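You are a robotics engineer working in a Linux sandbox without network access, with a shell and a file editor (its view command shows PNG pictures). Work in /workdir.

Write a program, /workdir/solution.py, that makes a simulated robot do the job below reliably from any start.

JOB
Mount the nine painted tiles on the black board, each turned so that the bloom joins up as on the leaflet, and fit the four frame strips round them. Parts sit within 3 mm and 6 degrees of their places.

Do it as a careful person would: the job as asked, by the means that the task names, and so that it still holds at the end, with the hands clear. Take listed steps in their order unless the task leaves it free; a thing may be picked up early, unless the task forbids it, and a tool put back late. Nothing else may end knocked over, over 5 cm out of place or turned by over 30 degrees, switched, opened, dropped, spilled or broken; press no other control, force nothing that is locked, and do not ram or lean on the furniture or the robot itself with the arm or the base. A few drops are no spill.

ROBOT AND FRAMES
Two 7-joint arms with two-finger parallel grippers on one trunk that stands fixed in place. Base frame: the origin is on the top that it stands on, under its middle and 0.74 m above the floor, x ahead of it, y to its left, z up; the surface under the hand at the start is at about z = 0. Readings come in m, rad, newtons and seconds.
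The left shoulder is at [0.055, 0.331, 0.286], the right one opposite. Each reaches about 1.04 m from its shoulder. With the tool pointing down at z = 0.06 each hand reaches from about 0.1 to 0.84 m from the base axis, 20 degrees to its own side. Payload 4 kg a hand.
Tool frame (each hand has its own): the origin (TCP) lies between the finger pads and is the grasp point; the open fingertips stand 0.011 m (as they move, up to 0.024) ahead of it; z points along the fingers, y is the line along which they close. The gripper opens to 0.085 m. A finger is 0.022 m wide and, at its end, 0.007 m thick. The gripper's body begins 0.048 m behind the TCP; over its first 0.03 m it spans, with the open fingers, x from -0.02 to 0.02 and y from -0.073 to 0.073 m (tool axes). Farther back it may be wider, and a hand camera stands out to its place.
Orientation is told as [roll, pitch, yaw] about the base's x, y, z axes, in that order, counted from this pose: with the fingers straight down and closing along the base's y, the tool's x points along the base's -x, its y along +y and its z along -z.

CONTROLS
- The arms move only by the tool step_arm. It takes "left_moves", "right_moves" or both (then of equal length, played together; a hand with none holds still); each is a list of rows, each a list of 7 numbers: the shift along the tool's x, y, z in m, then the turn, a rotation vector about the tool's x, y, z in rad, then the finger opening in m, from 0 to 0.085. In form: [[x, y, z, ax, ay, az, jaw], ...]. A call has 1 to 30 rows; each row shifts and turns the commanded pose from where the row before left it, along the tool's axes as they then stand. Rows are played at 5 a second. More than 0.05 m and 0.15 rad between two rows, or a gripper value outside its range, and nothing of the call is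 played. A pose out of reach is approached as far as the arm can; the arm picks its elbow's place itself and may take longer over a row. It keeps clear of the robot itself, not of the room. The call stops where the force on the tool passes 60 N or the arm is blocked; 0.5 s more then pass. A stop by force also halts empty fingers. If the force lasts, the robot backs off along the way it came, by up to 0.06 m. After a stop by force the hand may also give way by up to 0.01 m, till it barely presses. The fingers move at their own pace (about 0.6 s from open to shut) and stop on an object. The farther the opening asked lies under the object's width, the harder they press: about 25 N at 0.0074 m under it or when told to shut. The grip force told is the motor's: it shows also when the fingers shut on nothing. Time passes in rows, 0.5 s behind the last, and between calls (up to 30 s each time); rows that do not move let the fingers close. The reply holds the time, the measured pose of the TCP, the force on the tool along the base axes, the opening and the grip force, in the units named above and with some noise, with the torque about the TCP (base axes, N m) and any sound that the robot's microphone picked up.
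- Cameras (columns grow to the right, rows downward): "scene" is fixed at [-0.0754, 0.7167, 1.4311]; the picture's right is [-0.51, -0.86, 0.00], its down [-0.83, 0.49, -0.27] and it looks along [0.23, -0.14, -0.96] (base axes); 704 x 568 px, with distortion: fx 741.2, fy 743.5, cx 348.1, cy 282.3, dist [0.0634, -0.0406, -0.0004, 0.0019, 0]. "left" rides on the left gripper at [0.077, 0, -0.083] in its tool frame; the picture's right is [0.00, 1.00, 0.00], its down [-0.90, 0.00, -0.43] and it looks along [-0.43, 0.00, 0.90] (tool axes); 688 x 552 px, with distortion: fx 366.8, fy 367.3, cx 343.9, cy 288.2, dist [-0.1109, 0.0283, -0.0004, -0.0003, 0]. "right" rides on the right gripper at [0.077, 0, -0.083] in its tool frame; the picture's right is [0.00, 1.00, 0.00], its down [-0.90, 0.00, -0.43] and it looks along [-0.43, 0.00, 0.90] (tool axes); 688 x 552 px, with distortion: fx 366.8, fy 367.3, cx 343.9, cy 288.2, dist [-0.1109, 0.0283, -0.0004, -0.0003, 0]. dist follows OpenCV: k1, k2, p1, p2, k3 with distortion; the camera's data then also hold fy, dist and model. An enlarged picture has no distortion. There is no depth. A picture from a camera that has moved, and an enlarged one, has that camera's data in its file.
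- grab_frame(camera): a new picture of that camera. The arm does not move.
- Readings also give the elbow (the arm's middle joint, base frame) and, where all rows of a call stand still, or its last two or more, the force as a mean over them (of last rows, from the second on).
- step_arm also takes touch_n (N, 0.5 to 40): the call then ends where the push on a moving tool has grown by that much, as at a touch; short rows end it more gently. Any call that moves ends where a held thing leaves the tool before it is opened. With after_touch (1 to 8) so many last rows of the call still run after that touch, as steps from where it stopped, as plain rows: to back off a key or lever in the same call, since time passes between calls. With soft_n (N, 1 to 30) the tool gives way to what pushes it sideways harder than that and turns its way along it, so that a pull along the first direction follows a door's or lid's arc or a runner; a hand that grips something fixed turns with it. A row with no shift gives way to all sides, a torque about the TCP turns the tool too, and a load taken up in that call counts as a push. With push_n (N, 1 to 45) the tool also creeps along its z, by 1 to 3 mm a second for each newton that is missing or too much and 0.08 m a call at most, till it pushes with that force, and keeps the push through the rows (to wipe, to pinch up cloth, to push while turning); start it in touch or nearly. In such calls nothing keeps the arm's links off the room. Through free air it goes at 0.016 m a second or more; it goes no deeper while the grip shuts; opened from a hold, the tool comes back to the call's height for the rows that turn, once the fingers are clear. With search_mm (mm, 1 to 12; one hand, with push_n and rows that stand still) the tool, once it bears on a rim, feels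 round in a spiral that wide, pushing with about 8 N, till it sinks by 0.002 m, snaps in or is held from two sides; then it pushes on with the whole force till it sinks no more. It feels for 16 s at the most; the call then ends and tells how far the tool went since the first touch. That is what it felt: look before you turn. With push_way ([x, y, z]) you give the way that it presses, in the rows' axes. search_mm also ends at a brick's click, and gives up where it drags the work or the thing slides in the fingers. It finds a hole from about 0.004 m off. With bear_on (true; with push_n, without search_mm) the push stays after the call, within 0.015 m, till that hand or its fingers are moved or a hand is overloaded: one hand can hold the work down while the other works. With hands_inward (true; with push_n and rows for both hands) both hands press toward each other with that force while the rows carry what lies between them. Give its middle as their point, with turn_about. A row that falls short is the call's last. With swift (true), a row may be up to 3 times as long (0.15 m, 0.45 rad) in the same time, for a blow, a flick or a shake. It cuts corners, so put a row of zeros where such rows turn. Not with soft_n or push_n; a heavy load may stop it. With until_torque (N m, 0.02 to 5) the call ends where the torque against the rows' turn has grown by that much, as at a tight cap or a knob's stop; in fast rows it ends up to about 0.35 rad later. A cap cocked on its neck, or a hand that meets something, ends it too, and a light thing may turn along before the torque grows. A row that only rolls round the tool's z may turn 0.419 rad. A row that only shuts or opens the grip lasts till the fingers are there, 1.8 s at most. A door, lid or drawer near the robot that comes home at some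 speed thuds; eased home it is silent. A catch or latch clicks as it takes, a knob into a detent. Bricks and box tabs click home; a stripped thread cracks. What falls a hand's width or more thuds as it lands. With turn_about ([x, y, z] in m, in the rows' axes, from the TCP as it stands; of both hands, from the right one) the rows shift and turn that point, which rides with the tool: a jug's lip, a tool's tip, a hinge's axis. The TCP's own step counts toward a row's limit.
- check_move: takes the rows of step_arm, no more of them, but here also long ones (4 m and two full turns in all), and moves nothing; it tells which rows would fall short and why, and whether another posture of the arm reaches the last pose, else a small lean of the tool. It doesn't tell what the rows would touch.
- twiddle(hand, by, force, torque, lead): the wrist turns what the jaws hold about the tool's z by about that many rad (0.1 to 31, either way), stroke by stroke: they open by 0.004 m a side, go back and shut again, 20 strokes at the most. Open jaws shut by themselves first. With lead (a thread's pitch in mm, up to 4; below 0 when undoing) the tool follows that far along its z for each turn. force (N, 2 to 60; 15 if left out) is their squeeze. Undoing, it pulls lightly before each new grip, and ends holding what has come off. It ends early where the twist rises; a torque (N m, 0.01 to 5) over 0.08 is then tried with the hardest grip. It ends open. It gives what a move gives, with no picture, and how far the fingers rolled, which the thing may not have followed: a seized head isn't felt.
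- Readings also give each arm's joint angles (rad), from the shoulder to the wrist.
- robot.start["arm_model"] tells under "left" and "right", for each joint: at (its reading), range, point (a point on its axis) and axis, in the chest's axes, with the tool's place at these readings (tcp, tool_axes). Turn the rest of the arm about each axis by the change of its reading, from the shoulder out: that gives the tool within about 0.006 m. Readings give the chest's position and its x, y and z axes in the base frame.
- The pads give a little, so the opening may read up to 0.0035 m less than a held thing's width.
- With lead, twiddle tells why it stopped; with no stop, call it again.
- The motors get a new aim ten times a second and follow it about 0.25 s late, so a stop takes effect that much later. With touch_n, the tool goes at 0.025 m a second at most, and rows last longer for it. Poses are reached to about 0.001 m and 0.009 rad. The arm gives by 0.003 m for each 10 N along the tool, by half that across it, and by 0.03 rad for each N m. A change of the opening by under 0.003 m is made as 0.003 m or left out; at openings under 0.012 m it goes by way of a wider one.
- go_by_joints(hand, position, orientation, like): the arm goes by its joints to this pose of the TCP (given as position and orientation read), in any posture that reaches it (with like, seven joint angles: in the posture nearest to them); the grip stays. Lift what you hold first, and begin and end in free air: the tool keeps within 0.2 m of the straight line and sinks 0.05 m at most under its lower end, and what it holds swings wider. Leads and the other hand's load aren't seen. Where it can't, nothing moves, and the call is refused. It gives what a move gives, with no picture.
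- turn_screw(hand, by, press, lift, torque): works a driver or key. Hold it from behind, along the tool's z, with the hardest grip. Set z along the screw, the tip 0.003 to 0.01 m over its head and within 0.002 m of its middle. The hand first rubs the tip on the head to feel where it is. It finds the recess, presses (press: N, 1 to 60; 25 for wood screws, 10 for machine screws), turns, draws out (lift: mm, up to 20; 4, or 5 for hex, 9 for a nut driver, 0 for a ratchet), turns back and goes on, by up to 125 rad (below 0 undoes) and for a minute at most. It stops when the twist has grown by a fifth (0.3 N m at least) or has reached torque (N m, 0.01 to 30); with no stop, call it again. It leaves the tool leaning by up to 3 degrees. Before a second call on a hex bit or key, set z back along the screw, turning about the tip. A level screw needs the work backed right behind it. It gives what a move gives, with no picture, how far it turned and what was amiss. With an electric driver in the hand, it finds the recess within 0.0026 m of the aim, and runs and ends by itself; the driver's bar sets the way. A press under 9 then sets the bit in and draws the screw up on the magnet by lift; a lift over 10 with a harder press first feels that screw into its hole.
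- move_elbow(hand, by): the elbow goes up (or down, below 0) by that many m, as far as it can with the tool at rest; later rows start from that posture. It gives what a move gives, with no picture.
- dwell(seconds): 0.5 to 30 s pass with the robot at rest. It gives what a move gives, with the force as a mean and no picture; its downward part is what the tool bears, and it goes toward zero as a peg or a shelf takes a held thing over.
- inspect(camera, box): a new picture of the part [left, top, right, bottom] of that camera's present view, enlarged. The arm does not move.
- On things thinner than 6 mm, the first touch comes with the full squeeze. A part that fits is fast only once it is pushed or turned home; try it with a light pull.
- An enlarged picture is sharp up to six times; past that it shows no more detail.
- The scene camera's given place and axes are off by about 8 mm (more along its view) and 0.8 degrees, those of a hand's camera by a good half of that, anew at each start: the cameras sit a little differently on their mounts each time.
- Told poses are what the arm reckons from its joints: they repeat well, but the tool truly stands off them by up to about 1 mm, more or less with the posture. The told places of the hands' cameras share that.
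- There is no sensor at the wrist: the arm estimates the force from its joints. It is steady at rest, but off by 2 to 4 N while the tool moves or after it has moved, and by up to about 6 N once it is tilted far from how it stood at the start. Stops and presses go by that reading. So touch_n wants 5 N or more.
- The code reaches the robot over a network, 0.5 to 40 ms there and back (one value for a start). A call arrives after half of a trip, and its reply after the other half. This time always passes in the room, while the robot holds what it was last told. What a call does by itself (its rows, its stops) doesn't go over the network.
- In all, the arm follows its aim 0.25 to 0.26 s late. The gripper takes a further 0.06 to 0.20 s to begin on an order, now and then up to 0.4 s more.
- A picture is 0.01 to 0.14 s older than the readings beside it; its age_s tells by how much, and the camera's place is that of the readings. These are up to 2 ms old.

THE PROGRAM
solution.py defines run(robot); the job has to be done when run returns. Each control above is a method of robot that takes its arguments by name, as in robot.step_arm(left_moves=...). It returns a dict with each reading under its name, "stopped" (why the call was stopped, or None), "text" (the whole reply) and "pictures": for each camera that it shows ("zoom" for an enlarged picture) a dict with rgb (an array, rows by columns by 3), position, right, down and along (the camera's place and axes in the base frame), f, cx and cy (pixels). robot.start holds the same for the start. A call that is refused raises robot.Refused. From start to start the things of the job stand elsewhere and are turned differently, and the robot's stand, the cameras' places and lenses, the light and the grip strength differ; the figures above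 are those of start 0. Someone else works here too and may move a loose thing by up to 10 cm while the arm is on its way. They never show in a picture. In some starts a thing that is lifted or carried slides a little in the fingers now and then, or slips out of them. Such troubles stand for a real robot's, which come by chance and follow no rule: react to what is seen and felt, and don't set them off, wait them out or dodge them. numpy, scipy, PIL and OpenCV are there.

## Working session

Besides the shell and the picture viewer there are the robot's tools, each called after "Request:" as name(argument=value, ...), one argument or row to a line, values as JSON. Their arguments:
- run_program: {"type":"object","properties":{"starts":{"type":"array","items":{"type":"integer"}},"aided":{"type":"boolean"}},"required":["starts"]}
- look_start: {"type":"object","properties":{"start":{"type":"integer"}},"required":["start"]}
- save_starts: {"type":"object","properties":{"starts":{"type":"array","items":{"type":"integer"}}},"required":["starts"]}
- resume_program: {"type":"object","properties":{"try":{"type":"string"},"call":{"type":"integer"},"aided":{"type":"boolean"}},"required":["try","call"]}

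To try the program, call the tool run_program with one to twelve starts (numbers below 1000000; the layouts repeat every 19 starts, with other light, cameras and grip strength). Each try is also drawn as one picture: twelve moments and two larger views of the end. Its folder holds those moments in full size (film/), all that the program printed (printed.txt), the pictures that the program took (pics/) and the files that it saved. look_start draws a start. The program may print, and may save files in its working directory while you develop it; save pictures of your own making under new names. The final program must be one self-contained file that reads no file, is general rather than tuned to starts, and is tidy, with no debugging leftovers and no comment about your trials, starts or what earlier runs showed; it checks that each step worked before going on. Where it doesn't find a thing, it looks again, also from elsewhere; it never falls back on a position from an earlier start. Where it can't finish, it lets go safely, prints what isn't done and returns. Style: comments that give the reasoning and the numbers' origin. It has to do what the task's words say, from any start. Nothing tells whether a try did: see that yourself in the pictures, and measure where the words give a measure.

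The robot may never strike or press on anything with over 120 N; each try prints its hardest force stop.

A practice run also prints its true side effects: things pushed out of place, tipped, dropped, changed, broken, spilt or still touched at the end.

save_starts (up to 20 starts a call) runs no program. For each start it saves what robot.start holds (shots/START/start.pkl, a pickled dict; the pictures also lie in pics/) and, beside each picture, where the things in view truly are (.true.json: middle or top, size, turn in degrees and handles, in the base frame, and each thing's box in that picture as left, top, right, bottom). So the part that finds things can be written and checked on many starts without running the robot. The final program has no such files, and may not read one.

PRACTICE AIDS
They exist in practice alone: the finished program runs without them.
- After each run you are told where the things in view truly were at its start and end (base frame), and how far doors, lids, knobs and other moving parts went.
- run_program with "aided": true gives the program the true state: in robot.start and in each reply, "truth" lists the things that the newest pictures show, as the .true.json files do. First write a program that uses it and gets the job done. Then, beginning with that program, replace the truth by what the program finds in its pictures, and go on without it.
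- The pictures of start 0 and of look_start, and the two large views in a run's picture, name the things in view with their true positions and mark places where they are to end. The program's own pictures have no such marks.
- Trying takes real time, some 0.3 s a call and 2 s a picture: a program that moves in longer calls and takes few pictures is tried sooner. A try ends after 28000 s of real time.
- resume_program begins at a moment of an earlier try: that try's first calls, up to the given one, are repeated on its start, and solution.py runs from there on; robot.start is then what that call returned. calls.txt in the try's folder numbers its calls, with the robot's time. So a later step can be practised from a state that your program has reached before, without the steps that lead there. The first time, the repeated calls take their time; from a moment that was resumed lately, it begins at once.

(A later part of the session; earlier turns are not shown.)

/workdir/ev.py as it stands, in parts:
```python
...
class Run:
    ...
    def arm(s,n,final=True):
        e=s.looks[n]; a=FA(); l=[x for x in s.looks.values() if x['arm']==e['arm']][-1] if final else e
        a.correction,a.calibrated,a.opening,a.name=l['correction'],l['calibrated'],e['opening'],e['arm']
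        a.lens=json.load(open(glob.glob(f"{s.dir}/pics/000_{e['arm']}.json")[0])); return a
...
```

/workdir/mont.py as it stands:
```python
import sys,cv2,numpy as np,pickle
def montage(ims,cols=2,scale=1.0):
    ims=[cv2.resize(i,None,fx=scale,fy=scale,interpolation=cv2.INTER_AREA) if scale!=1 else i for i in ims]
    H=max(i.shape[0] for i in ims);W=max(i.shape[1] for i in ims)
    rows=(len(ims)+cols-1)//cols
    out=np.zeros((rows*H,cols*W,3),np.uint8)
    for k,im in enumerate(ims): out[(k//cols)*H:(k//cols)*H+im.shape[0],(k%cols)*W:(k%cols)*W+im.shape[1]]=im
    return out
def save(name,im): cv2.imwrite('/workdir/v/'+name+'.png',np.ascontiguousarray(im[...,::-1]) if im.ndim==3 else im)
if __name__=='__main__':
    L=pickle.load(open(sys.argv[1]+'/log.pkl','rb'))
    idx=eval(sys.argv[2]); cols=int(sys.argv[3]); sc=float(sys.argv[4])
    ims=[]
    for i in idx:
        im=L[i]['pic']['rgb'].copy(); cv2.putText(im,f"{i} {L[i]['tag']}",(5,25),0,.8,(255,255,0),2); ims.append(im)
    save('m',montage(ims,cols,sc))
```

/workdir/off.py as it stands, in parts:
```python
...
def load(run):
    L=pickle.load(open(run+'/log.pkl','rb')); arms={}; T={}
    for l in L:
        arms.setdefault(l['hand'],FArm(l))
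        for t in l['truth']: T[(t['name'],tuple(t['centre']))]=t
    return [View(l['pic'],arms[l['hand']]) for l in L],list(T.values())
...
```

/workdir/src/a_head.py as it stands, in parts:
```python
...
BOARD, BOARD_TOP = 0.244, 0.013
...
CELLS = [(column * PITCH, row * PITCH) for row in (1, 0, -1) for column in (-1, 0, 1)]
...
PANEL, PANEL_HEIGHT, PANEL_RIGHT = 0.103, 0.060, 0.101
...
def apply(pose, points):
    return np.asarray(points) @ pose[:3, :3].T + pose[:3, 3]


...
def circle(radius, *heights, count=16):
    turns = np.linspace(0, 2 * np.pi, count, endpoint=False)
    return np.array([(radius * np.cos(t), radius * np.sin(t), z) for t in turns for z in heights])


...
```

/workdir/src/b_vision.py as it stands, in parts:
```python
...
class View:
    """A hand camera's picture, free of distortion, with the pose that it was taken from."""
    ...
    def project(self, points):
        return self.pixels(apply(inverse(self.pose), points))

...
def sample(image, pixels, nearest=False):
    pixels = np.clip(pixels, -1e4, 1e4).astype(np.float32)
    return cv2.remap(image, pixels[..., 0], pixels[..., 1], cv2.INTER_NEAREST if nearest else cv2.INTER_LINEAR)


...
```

```bash
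cd /workdir && cat src/c_arm.py src/d_world.py | tail -c +29001; cat src/e_plan.py
```

```text
p.hypot(pitch, roll) < 0.09 \
                    and not part.toppled:
                part.place = k
        return part.place is not None
# ---------------------------------------------------------------- planning a move

LOOK = 0.07  # the last look before a grasp is taken from this much higher
CARRY = 0.047  # a carried part's underside: clear of the dowels, and a short fall if it slips
RELEASE = 0.006  # the jaws open by this much to let go
ON_EDGE = np.radians(56)  # a toppled strip is past its balance from 51 degrees of roll; the hand meets the table at 63


@dataclass
class Move:
    part: Part
    arm: Arm
    grasp: np.ndarray  # the tool's pose in the part's frame
    opening: float
    place: int  # on the board, or None for a spot on the table
    goal: np.ndarray
    hover: np.ndarray  # from the goal to where the part is held for a last look
    approach: list = None
    lift: list = None  # poses of the part
    origin: np.ndarray = None  # once the jaws have closed: where the part could be put back


def grasps(part, depths):
    """(cost, grasp) by rising cost. Best is a deep grasp at the middle with the tool upright."""
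    found = []
    for turn, pitch, along, depth in itertools.product(
            range(4) if np.isclose(*part.size[:2]) else (0, 2), (0, 0.25, -0.25, 0.5, 0.7, 0.9),
            (0, 0.012, -0.012) if part.is_tile else (0, 0.02, -0.02, 0.04, -0.04, 0.07, -0.07), depths):
        # Under a tilt, a pad's corner reaches deeper than its middle.
        tips = rigid(along, 0, part.size[2] / 2 - depth * (1 - 0.5 * abs(np.sin(pitch))), 0, pitch)
        grasp = rigid(yaw=turn * QUARTER) @ tips @ DOWN @ rigid(z=-fingertip(part.width))
        found.append((5 * abs(pitch) + 0.5 * (pitch < 0) + 6 * abs(along) / part.size[0] + 2 * (depth < 0.01), grasp))
    return sorted(found, key=lambda entry: entry[0])


# Grasps near a toppled tile's middle from which the hand can swing over by a quarter turn; it leans
# less while its camera is below. The first two come from the painting's side of a tile on its edge.
SWINGS = [rigid(yaw=(side + turn) * QUARTER, pitch=pitch) @ rigid(z=0.005) @ DOWN @ rigid(z=-fingertip(TILE[0]))
          for side in (0, 2, 1, 3) for turn, pitch in ((0, 0.9), (2, 0.9 - QUARTER))]


def righted(part, grasp):
    """How one move turns a toppled part: a strip onto its edge, a tile by the quarter that the hand swings over."""
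    x, y = np.round(grasp[:2, 2])
    return rigid(pitch=x * QUARTER, roll=-y * QUARTER) if part.is_tile else rigid(roll=-part.toppled * ON_EDGE)


def on_edge(goal):
    return np.isclose(goal[2, 2], np.cos(ON_EDGE))


def centred(grasp):
    """A grasp as it is once the closing pads have squared the part up and pushed it to their middle."""
    along_pads = np.round(grasp[:3, 1])
    tool = np.eye(4)
    tool[:3, :3] = Rotation.from_rotvec(np.cross(grasp[:3, 1], along_pads)).as_matrix() @ grasp[:3, :3]
    tool[:3, 3] = grasp[:3, 3] * (1 - abs(along_pads))
    return tool


def early_release(obstacles, part, tool):
    """How far above its seat a part has to be let go for the fingers to clear its neighbours."""
    heights = np.arange(0.001, part.guide, 0.001)
    return next((z for z in heights if obstacles.room(raised(tool, z), part.width + RELEASE) >= 0.001), part.guide)


def hovers(part):
    """Where to hold a part over its place. A strip leaves its dowels in view, best over the bare table."""
    up = CARRY - BOARD_TOP
    return [rigid(z=up)] if part.is_tile else [rigid(0, out, up + 0.01) for out in (0.045, 0.03, -0.03)]


def find_way(arm, obstacles, start, end, opening, level, held=None):
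    """A path from six numbers to a pose that stays in reach and clear of everything, or None.

    Where one of its ends is close to something or to a limit, the path may come as close.
    """
    ease = min(0, *(arm.ease(tool) - 0.02 for tool in (tool_pose(start), end)))
    margin = min(0.010, *(obstacles.room(tool, opening, held) - 0.001 for tool in (tool_pose(start), end)))
    near = apart(tool_pose(start), end)[0] < 0.03 and abs(arm.six(end, start)[3] - start[3]) < 0.3
    for z in sorted({level, level + 0.03, max(level, 0.2), max(level, HIGH)}):
        for path in arm.ways(start, arm.six(end, start if near else None), z):
            tools = [tool_pose(six) for six in subdivided(path, 0.02, 0.15)]
            if min(map(arm.ease, tools)) >= ease and all(obstacles.room(tool, opening, held) >= margin for tool in tools):
                return path[1:]
    return None


def lift_off(obstacles, part, grasp):
    """A part's way up to carrying height: straight, or first sideways from under something."""
    held, up = (part.size, inverse(grasp)), max(CARRY + part.size[2] / 2 - part.pose[2, 3], 0.02)
    margin = min(0.003, obstacles.room(raised(part.pose, 0.006) @ grasp, part.width, held)) - 0.001
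    for shift in [0] + [r * 1j ** (k / 2) for r in (0.02, 0.04, 0.07, 0.1) for k in range(8)]:
        path = np.array([(0, 0, 0.006), (shift.real, shift.imag, 0.006), (shift.real, shift.imag, up)])
        tools = [rigid(*step) @ part.pose @ grasp for step in subdivided(path, 0.008, 1)]
        if all(obstacles.room(tool, part.width, held) >= margin for tool in tools):
            return [rigid(*step) @ part.pose for step in path]
    return None


def carry_way(arm, obstacles, part, grasp, start, end):
    """The path that carries a part to a pose no lower than carrying height, or None."""
    level = (end @ grasp)[2, 3] + CARRY + part.size[2] / 2 - end[2, 3]
    return find_way(arm, obstacles, start, end @ grasp, part.width, level, (part.size, inverse(grasp)))


def places_for(world, obstacles, part, arm, grasp):
    """(cost, place, goal, hover) for each place on the board that a grasp allows.

    When it is let go, the part has to be about halfway down its guide; it slides down the rest.
    """
    for k in world.free_places(part):
        goal = world.board @ part.places[k]
        if any(overlap(replace(part, pose=goal), other) for other in world.others(part) if other.place is None):
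            continue
        if arm.reaches(goal @ grasp) and (early := early_release(obstacles, part, goal @ grasp)) < 0.55 * part.guide:
            for hover in hovers(part):
                tool = goal @ hover @ grasp
                if arm.reaches(tool) and obstacles.room(tool, part.width, (part.size, inverse(grasp))) > 0.006:
                    yield 100 * early + 0.5 * np.linalg.norm(goal[:3, 3] - part.pose[:3, 3]), k, goal, hover
                    break


def nudged(tool, goal):
    """Where the tool goes for a strip on its edge to sink onto its foot: 2 cm the way that it leans, and a little up."""
    return rigid(*0.025 * goal[:2, 2], 0.008) @ tool


def free_spots(world, obstacles, part, arms, least):
    """(cost, spot) for the free spots on the table where a second grasp will be easy, at least so far away."""
    places = [world.board @ part.places[k] for k in world.free_places(part)]
    mounters = [arm for arm in arms if any(np.hypot(*(place[:2, 3] - arm.base)) < 0.7 for place in places)]
    here, found = numbers(part.pose), []
    apron = TILE / 2 + (0.02, 0.02, 0.06) if part.is_tile else part.size / 2 + (0, 0.012, 0.06)
    turns = (0,) if part.is_tile and not part.toppled else np.linspace(-1.5, 1.5, 9)
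    for (x, y), turn in itertools.product(world.table, turns):
        distance, spot = np.hypot(x - here[0], y - here[1]), rigid(x, y, 0, here[3] + turn)
        if distance >= least and any(0.3 < np.hypot(*(arm.base - (x, y))) < 0.6 for arm in mounters) \
                and obstacles.gap(spot, [(-apron, apron)]) > 0.012:
            found.append((3 * distance + 0.15 * abs(turn), spot))
    return sorted(found, key=lambda entry: entry[0])


def spots_for(spots, obstacles, part, arm, grasp, turn):
    """(cost, None, goal, hover) for each of some free spots that a grasp allows, with the part turned as given."""
    resting = raised(turn, -apply(turn, part.body)[:, 2].min())
    for cost, spot in spots:
        goal = spot @ resting
        tool = raised(goal @ grasp, 0.01 * on_edge(goal))  # the hand's boxes are 1 cm too large under such a roll
        last = nudged(tool, goal) if on_edge(goal) else tool
        tools = [tool, last, raised(last, LOOK)]
        if part.is_tile and (tile := part.laid(goal)).toppled == 1:  # the next swing has to fit there as well
            tools += [raised(tile.pose @ swing, z) for swing in SWINGS[:4] for z in (-0.016, LOOK)]
        if all(map(arm.reaches, tools)) and all(obstacles.room(tool, part.width + RELEASE) > 0.003 for tool in tools):
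            yield cost, None, goal, rigid(*CARRY * goal[2, :3])


def moves(obstacles, part, arms, grips, goals):
    """The moves whose two ends are in reach and clear, by rising cost; the first arm is preferred."""
    waiting = []
    for cost, grasp in grips + [(np.inf, None)]:
        waiting.sort(key=lambda entry: entry[0])
        while waiting and waiting[0][0] <= cost:
            yield waiting.pop(0)[1]
        if grasp is None:
            return
        tool = part.pose @ grasp
        able = [arm for arm in arms if arm.reaches(tool) and arm.reaches(raised(tool, LOOK))]
        if not able:
            continue
        room, opening = max((min(side, *(obstacles.room(raised(tool, z), part.width + 2 * side) for z in (0, 0.02, 0.045, LOOK))),
                             part.width + 2 * side) for side in (0.009, 0.006, 0.004))
        for arm in able if room >= 0.0025 else []:
            for extra, place, goal, hover in goals(arm, grasp):
                # Near the ends of the last joint's range the elbow has to swing out.
                strain = sum(abs(six[3] - arm.bearing(six) - np.pi) > 2.8 for six in map(arm.six, (tool, goal @ grasp)))
                tried = sum(move.arm is arm and apart(move.grasp, grasp)[1] < 0.12 for move in part.mishaps)
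                waiting.append((cost + extra + 300 * max(0.006 - room, 0) + 0.4 * strain + (arm is not arms[0]) + tried ** 2,
                                Move(part, arm, grasp, opening, place, goal, hover)))


def plan(world, part, arms, onto_board, turn_to):
    """The cheapest move of a part that the robot can follow all the way, or None.

    turn_to(arm) gets the other arm out of the way, which has to come before asking the robot.
    """
    obstacles, all_things = world.obstacles(part), world.obstacles()
    # A toppled part is righted once it has been seen lying flat: only then is it sure which side is up.
    righting = bool(part.toppled) and onto_board and part.lies_low
    if righting and part.is_tile:
        grips = [(0, swing) for swing in (SWINGS if part.toppled == 2 else SWINGS[:2])]
    else:
        grips = grasps(part, (0.005,) if righting else (0.011, 0.005))
    spots = None if onto_board and not part.toppled else free_spots(world, obstacles, part, arms, 0 if righting else 0.04)

    def goals(arm, grasp):
        if spots is None:
            return places_for(world, obstacles, part, arm, grasp)
        turn = righted(part, grasp) if righting else rigid()
        return itertools.islice(spots_for(spots, obstacles, part, arm, grasp, turn), 2)

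    for move in itertools.islice(moves(obstacles, part, arms, grips, goals), 25):
        arm, grasp = move.arm, move.grasp
        move.lift = lift_off(obstacles, part, grasp)
        move.approach = move.lift and find_way(arm, all_things, arm.at, raised(part.pose @ grasp, LOOK), move.opening, 0.12)
        if move.approach:
            path = [arm.six(pose @ grasp, move.approach[-1]) for pose in [part.pose] + move.lift]
            carry = carry_way(arm, obstacles, part, grasp, path[-1], move.goal @ move.hover)
            if carry:
                turn_to(arm)
                if arm.can_follow(move.approach + path + carry + [arm.six(move.goal @ grasp, carry[-1])]):
                    return move
    return None
```

```bash
cd /workdir && cat src/f_job.py
```

```text
# ---------------------------------------------------------------- the job

def attempt(action, *arguments):
    """Whether an action ran to its end; if not, prints why."""
    try:
        action(*arguments)
    except Trouble as trouble:
        print("Trouble:", trouble)
        return False
    return True


class Job:
    def __init__(self, robot):
        self.robot = robot
        self.arms = [Arm(robot, "right"), Arm(robot, "left")]
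        self.world = World(self.arms)
        self.busy = None  # the arm that is out over the table
        self.move = None  # the move that is under way, or that was broken off
        self.over = False
        self.turns = [0.35, -0.25, 0.15]  # by how much the bearings differ in further sweeps

    def go(self, arm, tool):
        """Takes an empty hand to a pose if there is a way; above the leaflet's top while that is not found."""
        obstacles, level = self.world.obstacles(), HIGH if self.world.panel is None else 0.12
        if not arm.reaches(tool) or obstacles.room(tool, OPEN) < 0.01:
            return False
        path = find_way(arm, obstacles, arm.at, tool, OPEN, level)
        if not path or not arm.can_follow(path):
            return False
        arm.jaw = OPEN
        return attempt(arm.follow, path, 0.04)

    def park(self, arm):
        """Takes a hand aside; by the joints if its wrist has flipped or it finds no other way."""
        if not arm.flipped and self.go(arm, arm.outpost(0.95, 0.44)):
            return True
        if not self.go(arm, arm.outpost(arm.side * arm.bearing(arm.at), 0.44, yaw=arm.at[3])):
            arm.rise(max(HIGH - arm.at[2], 0))
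        return any(map(arm.unwind, (0.95, 1.3, 0.6, 0.2))) or self.go(arm, arm.outpost(0.95, 0.44))

    def turn_to(self, arm):
        """Only one arm at a time is out over the table."""
        if self.busy not in (None, arm) and not self.park(self.busy):
            raise Trouble(f"the {self.busy.name} arm found no way aside")
        self.busy = arm

    def sweep(self, turn):
        """Pictures of the whole table from high up; `turn` varies the bearings."""
        views = []
        for arm, bearings in zip(self.arms, ((0.7, -0.1, -0.8), (1.5, 0.7, -0.1, -0.9))):
            self.turn_to(arm)
            for bearing in bearings:
                for radius, pitch in ((0.37, 0.35), (0.5, 0)):
                    if self.go(arm, arm.outpost(bearing + turn, radius, pitch)):
                        views.append(arm.look())
        return views

    def survey(self):
        """Finds the leaflet, the board and the clock face; returns the pictures."""
        world, views = self.world, []
        for arm in self.arms:
            self.park(arm)
        for turn in (0, *self.turns):
            views += self.sweep(turn)
            panels = [(view, panel) for view in views if (panel := find_panel(view)) is not None]
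            if panels:
                world.panel = min(panels, key=lambda entry: apart(entry[0].pose, entry[1])[0])[1]
                if world.find_board(views):
                    world.find_disc(views)
                    return views
        raise Trouble("the leaflet or the board was not found")

    def calibrate(self, arm, sweep):
        """Finds the camera's true place on the hand from pictures of the board taken all round.

        The sweep's pictures are taken from other places, which tells a turn of the camera from one of the board.
        """
        world = self.world
        face = apply(world.board, lattice(SLAB.min(0), SLAB.max(0), 0.04))
        views = [view for view in sweep if view.arm is arm and view.shows(face) > 0.5]
        self.turn_to(arm)
        middle = apply(world.board, (0, 0, BOARD_TOP))
        bearing = np.arctan2(*(middle[:2] - arm.base)[::-1])
        for turn in np.linspace(0.4, 2 * np.pi - 0.4, 6):
            if any(self.go(arm, arm.viewpoint(middle, 0.3, bearing + arm.side * turn, pitch))
                   for pitch in (0.3, 0, 0.55, -0.25)):
                views.append(arm.look())
        if len(views) < 3:
            return
        board = world.board

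        def locate(view, x):
            return inverse(view.told @ rigid(*x[:6])) @ board @ rigid(*x[6:])

        spread = [0.005] * 3 + [0.01] * 3 + [0.01, 0.01, 0.001, 0.03, 0, 0]
        x, seen, fits = fit_outlines(views, BOARD_OUTLINES, locate, spread, (0.012, *WIDE))
        if fits.sum() > 0.6 * seen.sum():
            arm.correction, arm.calibrated = rigid(*x[:6]), True
            world.set_board(board @ rigid(*x[6:]))

    def read_leaflet(self):
        """Cuts the nine paintings out of an enlarged picture of the view FROM ABOVE."""
        world = self.world
        for turn, pitch, arm in itertools.product((0, 0.5, -0.5, 0.9, -0.9), (-0.35, -0.1), self.arms[::-1]):
            tool = arm.viewpoint(world.panel[:3, 3], 0.3, numbers(world.panel)[3] + QUARTER + turn, pitch)
            if not (arm.calibrated and arm.reaches(tool)):
                continue
            self.turn_to(arm)
            panel = find_panel(view := arm.look()) if self.go(arm, tool) else None
            if panel is None:
                continue
            pixels = view.project(apply(panel, 1.2 * PANEL_CORNERS)) - view.centre + (arm.lens["cx"], arm.lens["cy"])
            box = [int(value) for value in (*pixels.min(0), *pixels.max(0))]
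            zoom = View(self.robot.inspect(camera=arm.name, box=box)["pictures"]["zoom"], arm)
            panel, seen, fits = fit_pose([zoom], [("no blue", [PANEL_CORNERS])], panel, (0.005,) * 3 + (0.05,) * 3, NARROW)
            if fits[0] > 0.8 * seen[0]:
                world.panel = panel
                world.learn(Bloom(zoom, panel))
                return
        raise Trouble("the leaflet could not be read")

    def ready_arms(self):
        return sorted((arm for arm in self.arms if arm.calibrated), key=lambda arm: arm is not self.busy)

    def look_at(self, point, distance, pitches=(0.2, 0.5, -0.1, 0.75)):
        """Pictures of a point from one side after another, each taken when it is asked for."""
        for arm in self.ready_arms():
            for yaw in arm.at[3] + np.array([0, 1.5, -1.5, 3.0]):
                tools = [arm.viewpoint(point, distance, yaw, pitch) for pitch in pitches]
                if any(map(arm.reaches, tools)):
                    self.turn_to(arm)
                    if any(self.go(arm, tool) for tool in tools):
                        yield arm.look()

    def hunt(self, part):
        """Looks for a part round where it was last known: from above, then aslant for a tile on its edge.

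        One picture leaves its height in doubt, so it is then measured from all sides at once.
        """
        world, near = self.world, np.r_[part.pose[:2, 3], 0.01]
        for view in itertools.chain(self.look_at(near, 0.3), self.look_at(near, 0.3, (-0.4, -0.2))):
            world.find_parts([view], [part], fallen=True)
            if part.pose is not None:
                views = [view, *itertools.islice(self.look_at(part.pose[:3, 3], 0.28, (0, 0.2, 0.5, 0.75)), 4)]
                part.sure = world.track(views, part, fallen=True)
                if part.sure:
                    world.check_seat(part)
                    return
        part.pose = part.place = None

    def check_board(self, mounted=()):
        """Makes sure of the board's pose, and of the seats of some parts."""
        world = self.world
        for view in self.look_at(apply(world.board, (0, 0, BOARD_TOP)), 0.32):
            if not (world.measure_board(view) or world.find_board([view]) and world.measure_board(view, WIDE)):
                continue
            mounted = [part for part in mounted if not (world.track([view], part) and world.check_seat(part))]
            if not mounted:
                return
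        for part in mounted:
            self.hunt(part)

    def pick(self, move):
        """Takes a part up; False if the look before the grasp calls for another plan."""
        world, arm, part = self.world, move.arm, move.part
        arm.jaw = move.opening
        arm.follow(move.approach, 0.04)
        view, expected = arm.look(), part.pose
        if not (part.sure or world.track([view], part)):
            self.hunt(part)
            return False
        for other in world.others(part):
            if other.place is None and not other.sure and apart(other.pose, part.pose)[0] < 0.12:
                world.track([view], other)
        tool, (distance, angle) = part.pose @ move.grasp, apart(part.pose, expected)
        if distance > 0.008 or angle > 0.1 or world.obstacles(part).room(tool, move.opening) < 0.002:
            return False
        if part.is_tile:
            part.study(view)
        part.sure = False
        arm.settle(raised(tool, 0.022))
        if arm.lower_to(tool):
            raise Trouble(f"a finger touched something beside {part.name}")
        move.grasp = centred(inverse(part.pose) @ arm.tool)
        arm.set_jaw(part.width - 0.012)  # far enough under the width for the full squeeze
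        if not arm.holds(part.width):
            arm.set_jaw(move.opening)
            raise Trouble(f"the jaws did not close on {part.name}")
        move.origin, shift = rigid(*(move.lift[1] - move.lift[0])[:3, 3]) @ part.pose, arm.aim[:3] - expected[:3, 3]
        arm.follow([np.r_[pose[:3, 3] + shift, arm.aim[3:]] for pose in move.lift], 0.01)
        return True

    def in_hand(self, move):
        """Takes a picture and measures how the part sits in the fingers now; returns the picture."""
        part, view = move.part, move.arm.look()
        if not move.arm.holds(part.width):
            raise Trouble(f"{part.name} has left the fingers")
        if not part.toppled:  # which shows neither holes nor ends from here
            move.grasp = part.grasp_in(view, move.grasp)
        part.held_by(view.tool, move.grasp)
        return view

    def carry(self, move):
        """Takes the held part to its goal's hover pose, and looks at it there."""
        arm, obstacles = move.arm, self.world.obstacles(move.part)
        path = carry_way(arm, obstacles, move.part, move.grasp, arm.at, move.goal @ move.hover)
        if not path:
            raise Trouble(f"there is no clear way for {move.part.name}")
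        arm.follow(path)
        return self.in_hand(move)

    def has_entered(self, move, early):
        """Whether the held part is far enough down its peg or both its dowels to be let go."""
        part = move.part
        self.in_hand(move)
        return apply(part.pose, part.sockets)[:, 2].max() < BOARD_TOP + max(early + 0.002, 0.55 * part.guide)

    def seat(self, move):
        """Lowers a part onto its peg or dowels, as far as the fingers may go."""
        world, arm, part = self.world, move.arm, move.part
        for _ in range(3):
            if not world.measure_board(self.carry(move)):
                raise Trouble("the board is not where it was")
            move.goal = world.board @ part.places[move.place]
            seated = move.goal @ move.grasp
            early = early_release(world.obstacles(part), part, seated)
            if early > 0.75 * part.guide:
                raise Trouble(f"the fingers have no room to mount {part.name}")
            arm.follow([arm.six(raised(seated, CARRY - BOARD_TOP), arm.at)], 0.012)
            arm.settle(raised(seated, part.guide + 0.003))
            release = raised(seated, early)
            touched = arm.lower_to(release)
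            if self.has_entered(move, early):
                return
            if touched:
                arm.feel()
                arm.rise(max(release[2, 3] - arm.at[2], 0))
                if self.has_entered(move, early):
                    return
            arm.rise(part.guide)
        raise Trouble(f"{part.name} would not go down into its place")

    def set_down(self, move):
        """Lowers a part onto a free spot, till it surely touches."""
        self.carry(move)
        tool = move.goal @ move.grasp
        move.arm.settle(raised(tool, 0.025))
        move.arm.lower_to(raised(tool, -0.003))

    def tip_over(self, move):
        """Lets a strip that stands on its edge lean on the lower finger, and draws that finger from under it."""
        arm = move.arm
        arm.set_jaw(move.part.width + 0.003)
        arm.follow([arm.six(nudged(arm.tool, move.goal), arm.at)], 0.004)

    def let_go(self, arm):
        arm.set_jaw(min(arm.opening + RELEASE, OPEN))
        arm.rise(LOOK)

    def review(self, move):
        """Looks at where a part that was let go has come to lie."""
        world, part = self.world, move.part
        move.arm.set_jaw(OPEN)
        view, part.pose = move.arm.look(), move.goal
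        if move.place is not None:
            world.measure_board(view)
        if not part.toppled and world.track([view], part) and (move.place is None or world.check_seat(part)):
            return
        if part.is_tile and (tile := part.laid(move.goal)).toppled == 1:
            part.pose, part.toppled, part.sure = tile.pose, 1, True  # it shows too little from above; the jaws will tell
        else:
            self.hunt(part)

    def carry_out(self, move):
        self.move = move
        if self.pick(move):
            self.in_hand(move)
            if move.place is None:
                self.set_down(move)
            else:
                self.seat(move)
            if on_edge(move.goal):
                self.tip_over(move)
            self.let_go(move.arm)
            self.review(move)
        self.move = None

    def empty_hand(self):
        """After a move was broken off: puts back what the hand still holds, and lifts the hand clear."""
        move, arm, part = self.move, self.move.arm, self.move.part
        placed = False
        if move.origin is not None and arm.holds(part.width):
            move.goal, move.hover = move.origin, rigid(z=CARRY)
            lowest = apply(arm.tool @ inverse(move.grasp), part.body)[:, 2].min()
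            placed = attempt(arm.rise, max(0, CARRY - lowest)) and attempt(self.set_down, move)
        if arm.grips and not placed and arm.at[2] > TILE[2] + 0.004:
            arm.lower_to(raised(arm.tool, TILE[2] / 2 - arm.at[2]))
        if move.origin is not None:
            part.held_by(arm.tool, move.grasp)
            move.origin = None
        if arm.grips:
            self.let_go(arm)
        arm.rise(max(0, 0.12 - arm.at[2]))

    def recover(self):
        """Empties the hand, and looks at what has become of the part and the board."""
        move = self.move
        self.empty_hand()
        move.part.mishaps, self.move = (*move.part.mishaps, move), None
        if move.part.pose is not None:
            self.hunt(move.part)
        self.check_board()

    def next_move(self):
        """Tiles go before strips, as on the leaflet; a detour over the table is the last choice."""
        for arm in self.arms:
            if arm.flipped:
                self.turn_to(arm)
                self.park(arm)
        loose = self.world.loose()
        loose = [part for part in loose if part.is_tile == loose[0].is_tile and part.pose is not None]
        loose.sort(key=lambda part: len(part.mishaps) + part.put_off + 3 * part.lies_low)  # what lies on top goes first
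        for onto_board, part in itertools.product((True, False), loose):
            if move := plan(self.world, part, self.ready_arms(), onto_board, self.turn_to):
                return move
            part.put_off += 1
        return None

    def prepare(self):
        world = self.world
        views = self.survey()
        for arm in self.arms[::-1]:
            self.calibrate(arm, views)
        self.read_leaflet()
        world.find_disc(views)
        world.find_parts(views, world.parts, fallen=False)
        world.map_table()

    def step(self):
        """Does the next thing, or notes that there is nothing more to do."""
        world = self.world
        if self.move:
            self.recover()
        elif not world.loose():
            self.check_board(world.parts)
            self.over = not world.loose()
        elif move := self.next_move():
            self.carry_out(move)
        elif self.turns:
            world.find_parts(self.sweep(self.turns.pop(0)), world.loose(), fallen=True)
            for part in world.loose():
                if part.pose is not None:
                    self.hunt(part)
        else:
            self.over = True

    def finish(self):
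        if self.move:
            self.empty_hand()
        for arm in self.arms:
            self.park(arm)


def run(robot):
    job = Job(robot)
    if any(attempt(job.prepare) for _ in range(2)):
        for _ in range(50):  # the 13 parts take 14 steps if all goes well
            if not job.over:
                attempt(job.step)
    attempt(job.finish)
    if not job.world.parts:
        print("Not done: nothing is mounted, as the kit was not found.")
    for part in job.world.loose():
        print("Not done:", part.name, "is not mounted.")
```

```bash
cd /workdir && cat src/z_dev.py; cat t30.py; cat ev.py; cat sm.sh dr.sh
```

```text
# ---- dev logging
import pickle, time, traceback
LOG, EV, T0 = open("dev.txt", "w"), [], time.time()
def log(*a):
    print(f"[{S['n']} p{S.get('p')} {time.time()-T0:.0f}s]", *a, file=LOG, flush=True)
S = dict(n=0, truth={}, job=None)
def f6(p):
    if p is None: return None
    v = numbers(p); return "(%.1f %.1f %.1f | %.1f %.1f %.1f)" % (*v[:3] * 1e3, *np.degrees(v[3:]))
COL = "green yellow orange teal white red blue purple pink".split()
def pn(part): 
    k = S['job'].world.parts.index(part); return COL[k] if k < 9 else f"strip{k-8}"
def tr(name, pose):
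    c = [t for t in S.get('last') or [] if name.rstrip('1234') in t['name']]
    if not c or pose is None: return ''
    t = min(c, key=lambda t: np.linalg.norm(np.array(t['centre']) - pose[:3, 3]))
    return "true(%d %d %d | %d t%d)" % (*np.round(np.array(t['centre']) * 1e3), t['yaw'], t['tilt'])
class Spy:
    def __init__(s, r): s.r = r; s.start = r.start; s.Refused = r.Refused
    def __getattr__(s, k):
        def call(**kw):
            t = time.time()
            try: out = getattr(s.r, k)(**kw)
            except s.r.Refused as e: log('REFUSED', k, e); raise
            finally: S['t_' + k] = S.get('t_' + k, 0) + time.time() - t
            S['n'] += 1; S['stopped'] = out.get('stopped')
            if out.get('pictures'): S['p'] = S.get('p', 0) + 1; S['last'] = out.get('truth')
            if k == 'check_move' and 'fall short' in out['text']: log('  check:', out['text'][:130].replace('\n', ' '))
            if out.get('stopped') and 'as much as' not in out['stopped']: log('  stopped:', out['stopped'][:75], [out.get(h + '_contact_force') for h in ('left', 'right') if h + '_moves' in kw])
            if k != 'check_move' and any(w in out['text'] for w in ('thud', 'sound', 'click')): log('  sound:', [l for l in out['text'].split('\n') if any(w in l for w in ('thud', 'sound', 'click'))])
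            return out
        return call
def wrap(owner, name, after):
    f = owner[name] if isinstance(owner, dict) else getattr(owner, name)
    def g(*a, **k):
        try: r = f(*a, **k)
        except Trouble as e:
            if not hasattr(e, 'told'): e.told = 1; log('TROUBLE in', name, e, *([(np.round(a[0].joints, 2), e6(a[0], tool_pose(a[1][-1])))] if name == 'follow' else []))
            raise
        after(r, *a, **k); return r
    owner.__setitem__(name, g) if isinstance(owner, dict) else setattr(owner, name, g)
def snap(tag, **k):
    w = S['job'].world
    EV.append(dict(tag=tag, n=S['n'], p=S['p'], board=w.board, disc=w.disc, panel=w.panel, poses=[(p.pose, p.place) for p in w.parts], toppled=[p.toppled for p in w.parts], truth=S.get('last'), **k))
def _look(view, arm):
    view.n = S['n']; snap('look', arm=arm.name, opening=arm.opening, correction=arm.correction, calibrated=arm.calibrated, at=arm.at, joints=arm.joints)
wrap(Arm, 'look', _look)
def e6(arm, tool):
    v = arm.at - arm.six(tool, arm.at); return "%.1f %.1f %.1f|%d %d %d" % (*v[:3] * 1e3, *np.round(v[3:] * 1e3))
wrap(Arm, 'lower_to', lambda r, arm, tool: log('  lower', S.pop('settle', ''), '>', e6(arm, tool), 'touch' if r else ''))
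wrap(Arm, 'settle', lambda r, arm, tool: S.__setitem__('settle', e6(arm, tool)))
wrap(Arm, 'feel', lambda r, arm: log('  FEEL', S.get('stopped')))
wrap(Job, 'survey', lambda r, j: log('survey', len(r), 'board', f6(j.world.board), 'panel', f6(j.world.panel), 'disc', f6(j.world.disc)))
wrap(Job, 'calibrate', lambda r, j, arm, _: log('calib', arm.name, arm.calibrated, f6(arm.correction), 'board', f6(j.world.board), tr('board', j.world.board), S.get('fit')))
wrap(Job, 'read_leaflet', lambda r, j: (log('leaflet', f6(j.world.panel), S.get('fit')), snap('bloom', paintings=j.world.bloom.paintings)))
wrap(globals(), 'fit_outlines', lambda r, *a, **k: S.__setitem__('fit', f"{r[2].tolist()}/{r[1].tolist()}"))
wrap(globals(), 'fit_painting', lambda r, *a, **k: S.__setitem__('fit', f"m{r[1]:.2f}"))
wrap(World, 'find_parts', lambda r, w, views, wanted, fallen: [log('sighted' if fallen else 'found', pn(p), p.toppled, f6(p.pose), tr(pn(p), p.pose)) for p in wanted])
wrap(World, 'track', lambda r, w, views, p, fallen=False: log('found3d' if fallen else '  track', pn(p), r, p.toppled, f6(p.pose), tr(pn(p), p.pose), S.get('fit')))
wrap(World, 'measure_board', lambda r, w, *a, **k: log('  board', r, f6(w.board), tr('board', w.board), S.get('fit')))
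wrap(World, 'check_seat', lambda r, w, p: log('  SEAT', pn(p), r, [f6(inverse(w.board @ q) @ p.pose) for q in p.places if apart(w.board @ q, p.pose)[0] < .03]))
wrap(Job, 'in_hand', lambda r, j, m: log('  inhand', f6(m.part.pose), tr(pn(m.part), m.part.pose), 'g', f6(m.grasp @ DOWN), S.get('fit')))
wrap(globals(), 'plan', lambda m, w, part, arms, onto, _: log('PLAN', pn(part), onto, m and f'{m.arm.name} {f6(m.grasp @ DOWN)} {m.opening:.3f} {m.place} {f6(m.goal)} lift {np.round((m.lift[1] - part.pose)[:2, 3], 3)}'))
wrap(Arm, 'unwind', lambda r, arm, b: log('UNWIND', arm.name, r, np.round(arm.joints, 2)))
wrap(World, 'find_disc', lambda r, w, v: log('disc', f6(w.disc), tr('clock', w.disc)))
wrap(Job, 'carry_out', lambda r, *a: None)
wrap(Arm, 'follow', lambda r, *a: None)
OPT = {}
RNG = np.random.default_rng(int(time.time()))
_carry, _loose = Job.carry, World.loose
World.loose = lambda w: [p for p in _loose(w) if not (OPT.get('skip') and p.is_tile and w.parts.index(p) >= OPT.get('tiles', 0))]
def _c(job, move):
    part, arm, w = move.part, move.arm, job.world
    kind = 'tile' if part.is_tile else 'strip'
    if OPT.get(kind, 0) > 0 and move.place is not None and not S.pop('dropped', False):
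        ob = w.obstacles(part)
        for _ in range(60):
            mode = RNG.choice(OPT.get('modes', ['free', 'part', 'board']))
            at = {'free': lambda: w.table[RNG.integers(len(w.table))], 'board': lambda: w.board[:2, 3] + RNG.uniform(-.14, .14, 2),
                  'part': lambda: RNG.choice([o for o in w.others(part)]).pose[:2, 3] + RNG.uniform(-.03, .03, 2)}[mode]()
            roll = RNG.choice(OPT.get('rolls', [0])) * (kind == 'strip')
            end = rigid(*at, CARRY + part.size[2] / 2 + .004, numbers(part.pose)[3] + RNG.uniform(-1, 1), 0, roll)
            if np.linalg.norm(at - part.pose[:2, 3]) > .35 or not arm.reaches(end @ move.grasp) or ob.room(end @ move.grasp, part.width, (part.size, inverse(move.grasp))) < .008: continue
            if w.disc is not None and np.linalg.norm(at - w.disc[:2, 3]) < .2: continue
            path = carry_way(arm, ob, part, move.grasp, arm.at, end)
            if path and arm.can_follow(path):
                arm.follow(path); jaw = arm.jaw; arm.set_jaw(part.width + .012); arm.set_jaw(jaw)
                OPT[kind] -= 1; S['dropped'] = RNG.random() < OPT.get('rest', .6); log('INDUCED DROP', pn(part), mode, f6(end))
                raise Trouble('induced drop')
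    return _carry(job, move)
Job.carry = _c
_next = Job.next_move
def _n(job):
    w = job.world
    tiles = [p for p in w.loose() if p.is_tile and p.pose is not None]
    if OPT.get('flip') and tiles and not any(p.toppled for p in tiles):
        part, n, track = tiles[-1], OPT['flip'].pop(0), World.track
        part.toppled = 2; part.sure = True
        for _ in range(4):
            if part.toppled <= 2 - n: break
            move = plan(w, part, job.ready_arms(), True, job.turn_to) or plan(w, part, job.ready_arms(), False, job.turn_to)
            log('FLIPPING', pn(part), part.toppled); before = part.toppled; job.carry_out(move)
            if before == 1 and part.toppled != 1: break
        if n == 1: job.hunt(part)
        log('FLIPPED', pn(part), part.toppled, f6(part.pose))
    return _next(job)
Job.next_move = _n
_init, _run = Job.__init__, run
def _i(s, robot): _init(s, robot); S['job'] = s
Job.__init__ = _i
def run(robot):
    try: _run(Spy(robot))
    except Exception: log(traceback.format_exc()); print(traceback.format_exc()[-600:])
    log('END', {k: round(v) for k, v in S.items() if k.startswith('t_')})
    pickle.dump(EV, open('ev.pkl', 'wb'))
# error of the pre-grasp tile estimate in the tile's own frame, by tile
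import re,glob,numpy as np,sys
COL = "green yellow orange teal white red blue purple pink".split()
for d in sorted(glob.glob('runs/01[6-9]*')+glob.glob('runs/02*')):
    E={}; cur=None
    try: L=open(d+'/dev.txt').read().split('\n')
    except: continue
    for l in L:
        m=re.search(r'PLAN (\w+) \w+ (left|right)',l)
        if m: cur=m[1]; arm=m[2]
        m=re.search(r'track (\w+) True (?:\d )?\(([^)]*)\) true\(([^)]*)\)',l)
        if m and m[1]==cur and cur in COL and cur not in E:
            a=np.array(m[2].replace('|','').split(),float); b=np.array(m[3].replace('|','').replace('t','').split(),float)
            e=complex(*(a[:2]-b[:2]))*np.exp(-1j*np.radians(a[3])); E[cur]='%s%4.1f,%4.1f'%(arm[0],e.real,e.imag)
    if len(E)>5: print(d[5:].ljust(13),*[E.get(c,' '*10) for c in COL])
import pickle,glob,time,json,sys,os
for f in ('a_head','b_vision','c_arm','d_world','e_plan','f_job'): exec(compile(open(f'/workdir/src/{f}.py').read(),f,'exec'))
from mont import montage,save
def f6(p):
    if p is None: return None
    v = numbers(p); return "(%.1f %.1f %.1f | %.1f %.1f %.1f)" % (*v[:3] * 1e3, *np.degrees(v[3:]))
def pic(run,n):
    f=[f for f in sorted(glob.glob(f'{run}/pics/*.png'),key=lambda f:int(os.path.basename(f).split('_')[0])) if '/000_' not in f][n-1]
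    d=json.load(open(f[:-4]+'.json')); d['rgb']=cv2.imread(f)[...,::-1].copy(); return d
class FA: pass
class Run:
    def __init__(s,key):
        s.dir=glob.glob(f'/workdir/runs/{key}*')[0]; s.ev=pickle.load(open(s.dir+'/ev.pkl','rb'))
        s.looks={e.get('p',k+1):e for k,e in enumerate(s.ev) if e['tag']=='look'}
        s.paintings=next((e['paintings'] for e in s.ev if e['tag']=='bloom'),None)
    def arm(s,n,final=True):
        e=s.looks[n]; a=FA(); l=[x for x in s.looks.values() if x['arm']==e['arm']][-1] if final else e
        a.correction,a.calibrated,a.opening,a.name=l['correction'],l['calibrated'],e['opening'],e['arm']
        a.lens=json.load(open(glob.glob(f"{s.dir}/pics/000_{e['arm']}.json")[0])); return a
    def view(s,n,arm=None): return View(pic(s.dir,n),arm or s.arm(n))
def draw(view,solids,im=None,col=(255,0,255),k=1):
    if im is None: im=cv2.resize(view.rgb,None,fx=k,fy=k,interpolation=cv2.INTER_CUBIC)
    for so in solids:
        p=(view.project(so)+.5)*k-.5; h=cv2.convexHull(np.float32(p)); cv2.polylines(im,[np.int32(h*16)],True,col,1,cv2.LINE_AA,4)
    return im
#!/bin/bash
# short summary of runs
for d in "$@"; do echo "== $d"; grep -E "TROUBLE|REFUSED|stopped|sound|None|False|Trace|Error|END" $d/dev.txt | cut -c1-170 | head -${N:-25}; echo "plans $(grep -c PLAN $d/dev.txt) checks-failed $(grep -c check: $d/dev.txt)"; done
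#!/bin/bash
# drop/recovery summary; runs of failed sightings are folded
for d in "$@"; do echo == $d; grep -E "FLIP|DROP|found|sighted|PLAN|TROUBLE|board False|FEEL|check:|Error|END|SEAT.*False" $d/dev.txt | awk '/PLAN/{f=1} f' | sed 's/^\[\([0-9]*\) p\([0-9]*\) [0-9]*s\]/\1 p\2/; s/ lift \[0. 0.\]//; s/-0\.0 /0 /g; s/ 0\.0/ 0/g; s/TROUBLE in follow the \([a-z]*\) arm did not arrive: stopped.*left the tool.*/SLIP \1/' | grep -v "induced" | awk '/sighted.*None/{n++; next} n{print "   (" n " views without a sighting)"; n=0} /PLAN/ && !/None/ && prev ~ /PLAN/ && prev !~ /None/ {prev=$0; next} {print; prev=$0}' | cut -c1-${W:-135}; done
```

```bash
cd /workdir && python3 t30.py | tail -12; ls runs | tail -12; ls runs/028_start248/pics | grep zoom; grep leaflet runs/028_start24*/dev.txt
```

```text
016_start193  l-1.3, 0.1 l-0.4, 1.4 l-0.3, 1.2 l-0.2, 1.3 r-1.9, 1.2 r-1.3,-0.0 l-1.4, 0.8 r 1.5, 1.2 l-0.0, 0.4
016_start199  l-1.2, 0.4 l-1.6, 0.9 l-1.4,-0.1 l-2.1, 0.1 l-1.1, 0.7 l-0.2, 0.0 l-2.0,-0.5 l 0.2, 0.2 l-0.3,-0.6
016_start202  l-0.7, 1.3 l-0.1, 0.5 l-1.6,-0.5 l-1.7, 0.6 l-0.9, 1.3 l 0.0, 0.2 r-0.9, 0.9 l-0.6,-1.7 l-1.0,-0.5
018_start209  l-0.7, 0.1 l-0.9, 0.8 l-0.4, 0.4 l-0.4, 0.4 l 0.1, 0.3 l 0.2, 0.6 l-1.2,-0.6 l-0.5, 0.8 l 0.7,-0.0
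018_start218  l-0.7, 2.1 l 1.0, 0.5 l 0.9, 0.3 l 0.4, 0.7 l-1.0, 1.7 l-0.5, 1.5 l 0.0,-0.5 l-1.5,-0.2 l-1.2,-0.4
018_start222  l-1.2, 1.1 l-0.8, 1.2 r-0.5, 1.0 r-1.5,-0.8 l-0.5,-0.0 r 0.9, 1.3 l-1.0, 0.2 l-1.1,-0.8 r-0.7,-0.5
020_start212  l-1.0,-0.2 l-0.9, 1.9 l 0.1,-0.1 l 0.0, 0.4 r-1.5, 1.2 r-1.1, 0.2 l-1.8, 0.1 r 0.5, 0.5 l 0.7, 1.1
020_start221  l-1.3, 1.2 l-0.7, 0.6 l-1.6, 0.6 l-0.5, 1.3 l 0.1, 0.1 l-0.3, 1.9 r 0.4,-1.4 l-1.2,-1.0 l-0.0, 0.8
020_start224  l-0.2, 0.6 r 0.4, 1.6 r-0.6, 2.0 l-1.2, 0.8 r-1.2, 2.1 r 0.5, 2.3 l-0.9,-0.0 l 0.5, 0.9 l-0.6,-0.4
020_start226  r 0.6, 1.0 l-0.1, 1.2 l-0.7, 0.7 l-1.0, 0.3 l-0.9, 0.1 r 0.3,-0.2 l-0.9, 0.3 l-0.2, 0.6 l 0.4, 0.0
028_start245  r 0.1, 1.0 l-0.2, 0.8 l-0.3,-0.0 l-1.2, 0.7 l-0.3, 0.5 r 0.7, 0.5 l-1.7, 1.1 l-0.6, 0.8 l-0.1, 0.2
028_start248  r-0.2, 0.1 r 0.6, 1.3 r 0.7, 1.7 l-1.3,-0.3 l 0.2,-0.3 l-0.5, 1.7 l-1.9, 0.3 l 0.5, 0.2 l 0.6, 0.7
021_start229
021_start235
022_start235
023_start235
024_start235
025_start235
026_start236
026_start238
027_start241
027_start243
028_start245
028_start248
114_zoom.json
114_zoom.png
runs/028_start245/dev.txt:[101 p28 68s] leaflet (600.7 -145.0 63.1 | -93.5 -0.2 59.8) [95]/[95]
runs/028_start248/dev.txt:[96 p28 66s] leaflet (522.1 -145.0 63.7 | -97.7 -0.1 60.0) [100]/[100]
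```

```bash
cd /workdir && cat > t31.py <<'E'
from ev import *
import sys
def zoom_of(r):
    f=glob.glob(r.dir+'/pics/*zoom.png')[0]
    d=json.load(open(f[:-4]+'.json')); d['rgb']=cv2.imread(f)[...,::-1].copy()
    e=[e for e in r.ev if e['tag']=='bloom'][0]; lk=[x for x in r.ev if x['tag']=='look' and x['n']<=e['n']][-1]
    a=r.arm(lk['p']); return View(d,a), e['panel']
if __name__=='__main__':
    ims=[]
    for k in sys.argv[1:]:
        r=Run(k); z,panel=zoom_of(r); s=PANEL/BOARD
        print(z.rgb.shape,z.zoom)
        # rectify
        N=700; half=0.13
        x,y=np.meshgrid(np.linspace(-half,half,N),np.linspace(half,-half,N))
        im=sample(z.rgb,z.project(apply(panel,np.stack([x*s,y*s,0*x],-1))))
        P=lambda p:(int(((p[0]+half)/(2*half)*(N-1))*16),int(((half-p[1])/(2*half)*(N-1))*16))
        for cx,cy in CELLS:
            for dx in(-1,1):
                for dy in(-1,1): cv2.circle(im,P((cx+dx*.026,cy+dy*.026)),24,(255,0,255),-1,cv2.LINE_AA,4)
        for dx in(-1,1):
                for dy in(-1,1): cv2.circle(im,P((dx*.122,dy*.122)),24,(255,0,255),-1,cv2.LINE_AA,4)
        ims.append(im)
    save('m',np.hstack(ims))
E
python3 t31.py 028_start245 028_start248
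```

```text
(548, 688, 3) 3.890948745910578
(548, 688, 3) 3.735823336968375
```

View /workdir/v/m.png

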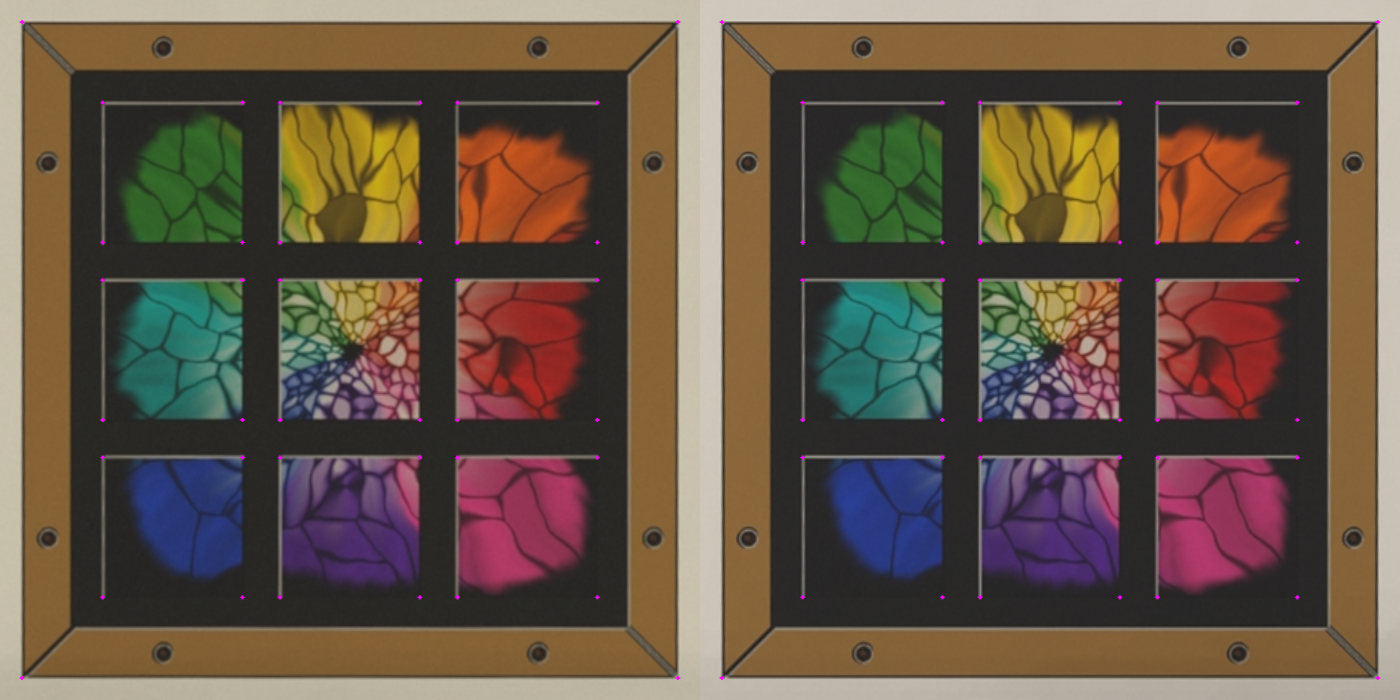

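```bash
cd /workdir && python3 t30.py | python3 -c "
import sys,re,numpy as np
R=[[tuple(map(float,m)) for m in re.findall(r'[lr]\s*(-?\d\.\d),\s*(-?\d\.\d)',l[13:])] for l in sys.stdin]
R=np.array([r for r in R if len(r)==9]); print(R.shape); print(R.mean(0).round(2).reshape(3,3,2).transpose(2,0,1)); print(R.mean((0,1)),R.std(0).mean(0))"
```

```text
(12, 9, 2)
[[[-0.65 -0.31 -0.47]
  [-0.89 -0.74 -0.11]
  [-1.11 -0.21 -0.12]]

 [[ 0.73  1.06  0.6 ]
  [ 0.46  0.74  0.83]
  [ 0.06  0.12  0.07]]]
[-0.51296296  0.51944444] [0.69299849 0.66688675]
```

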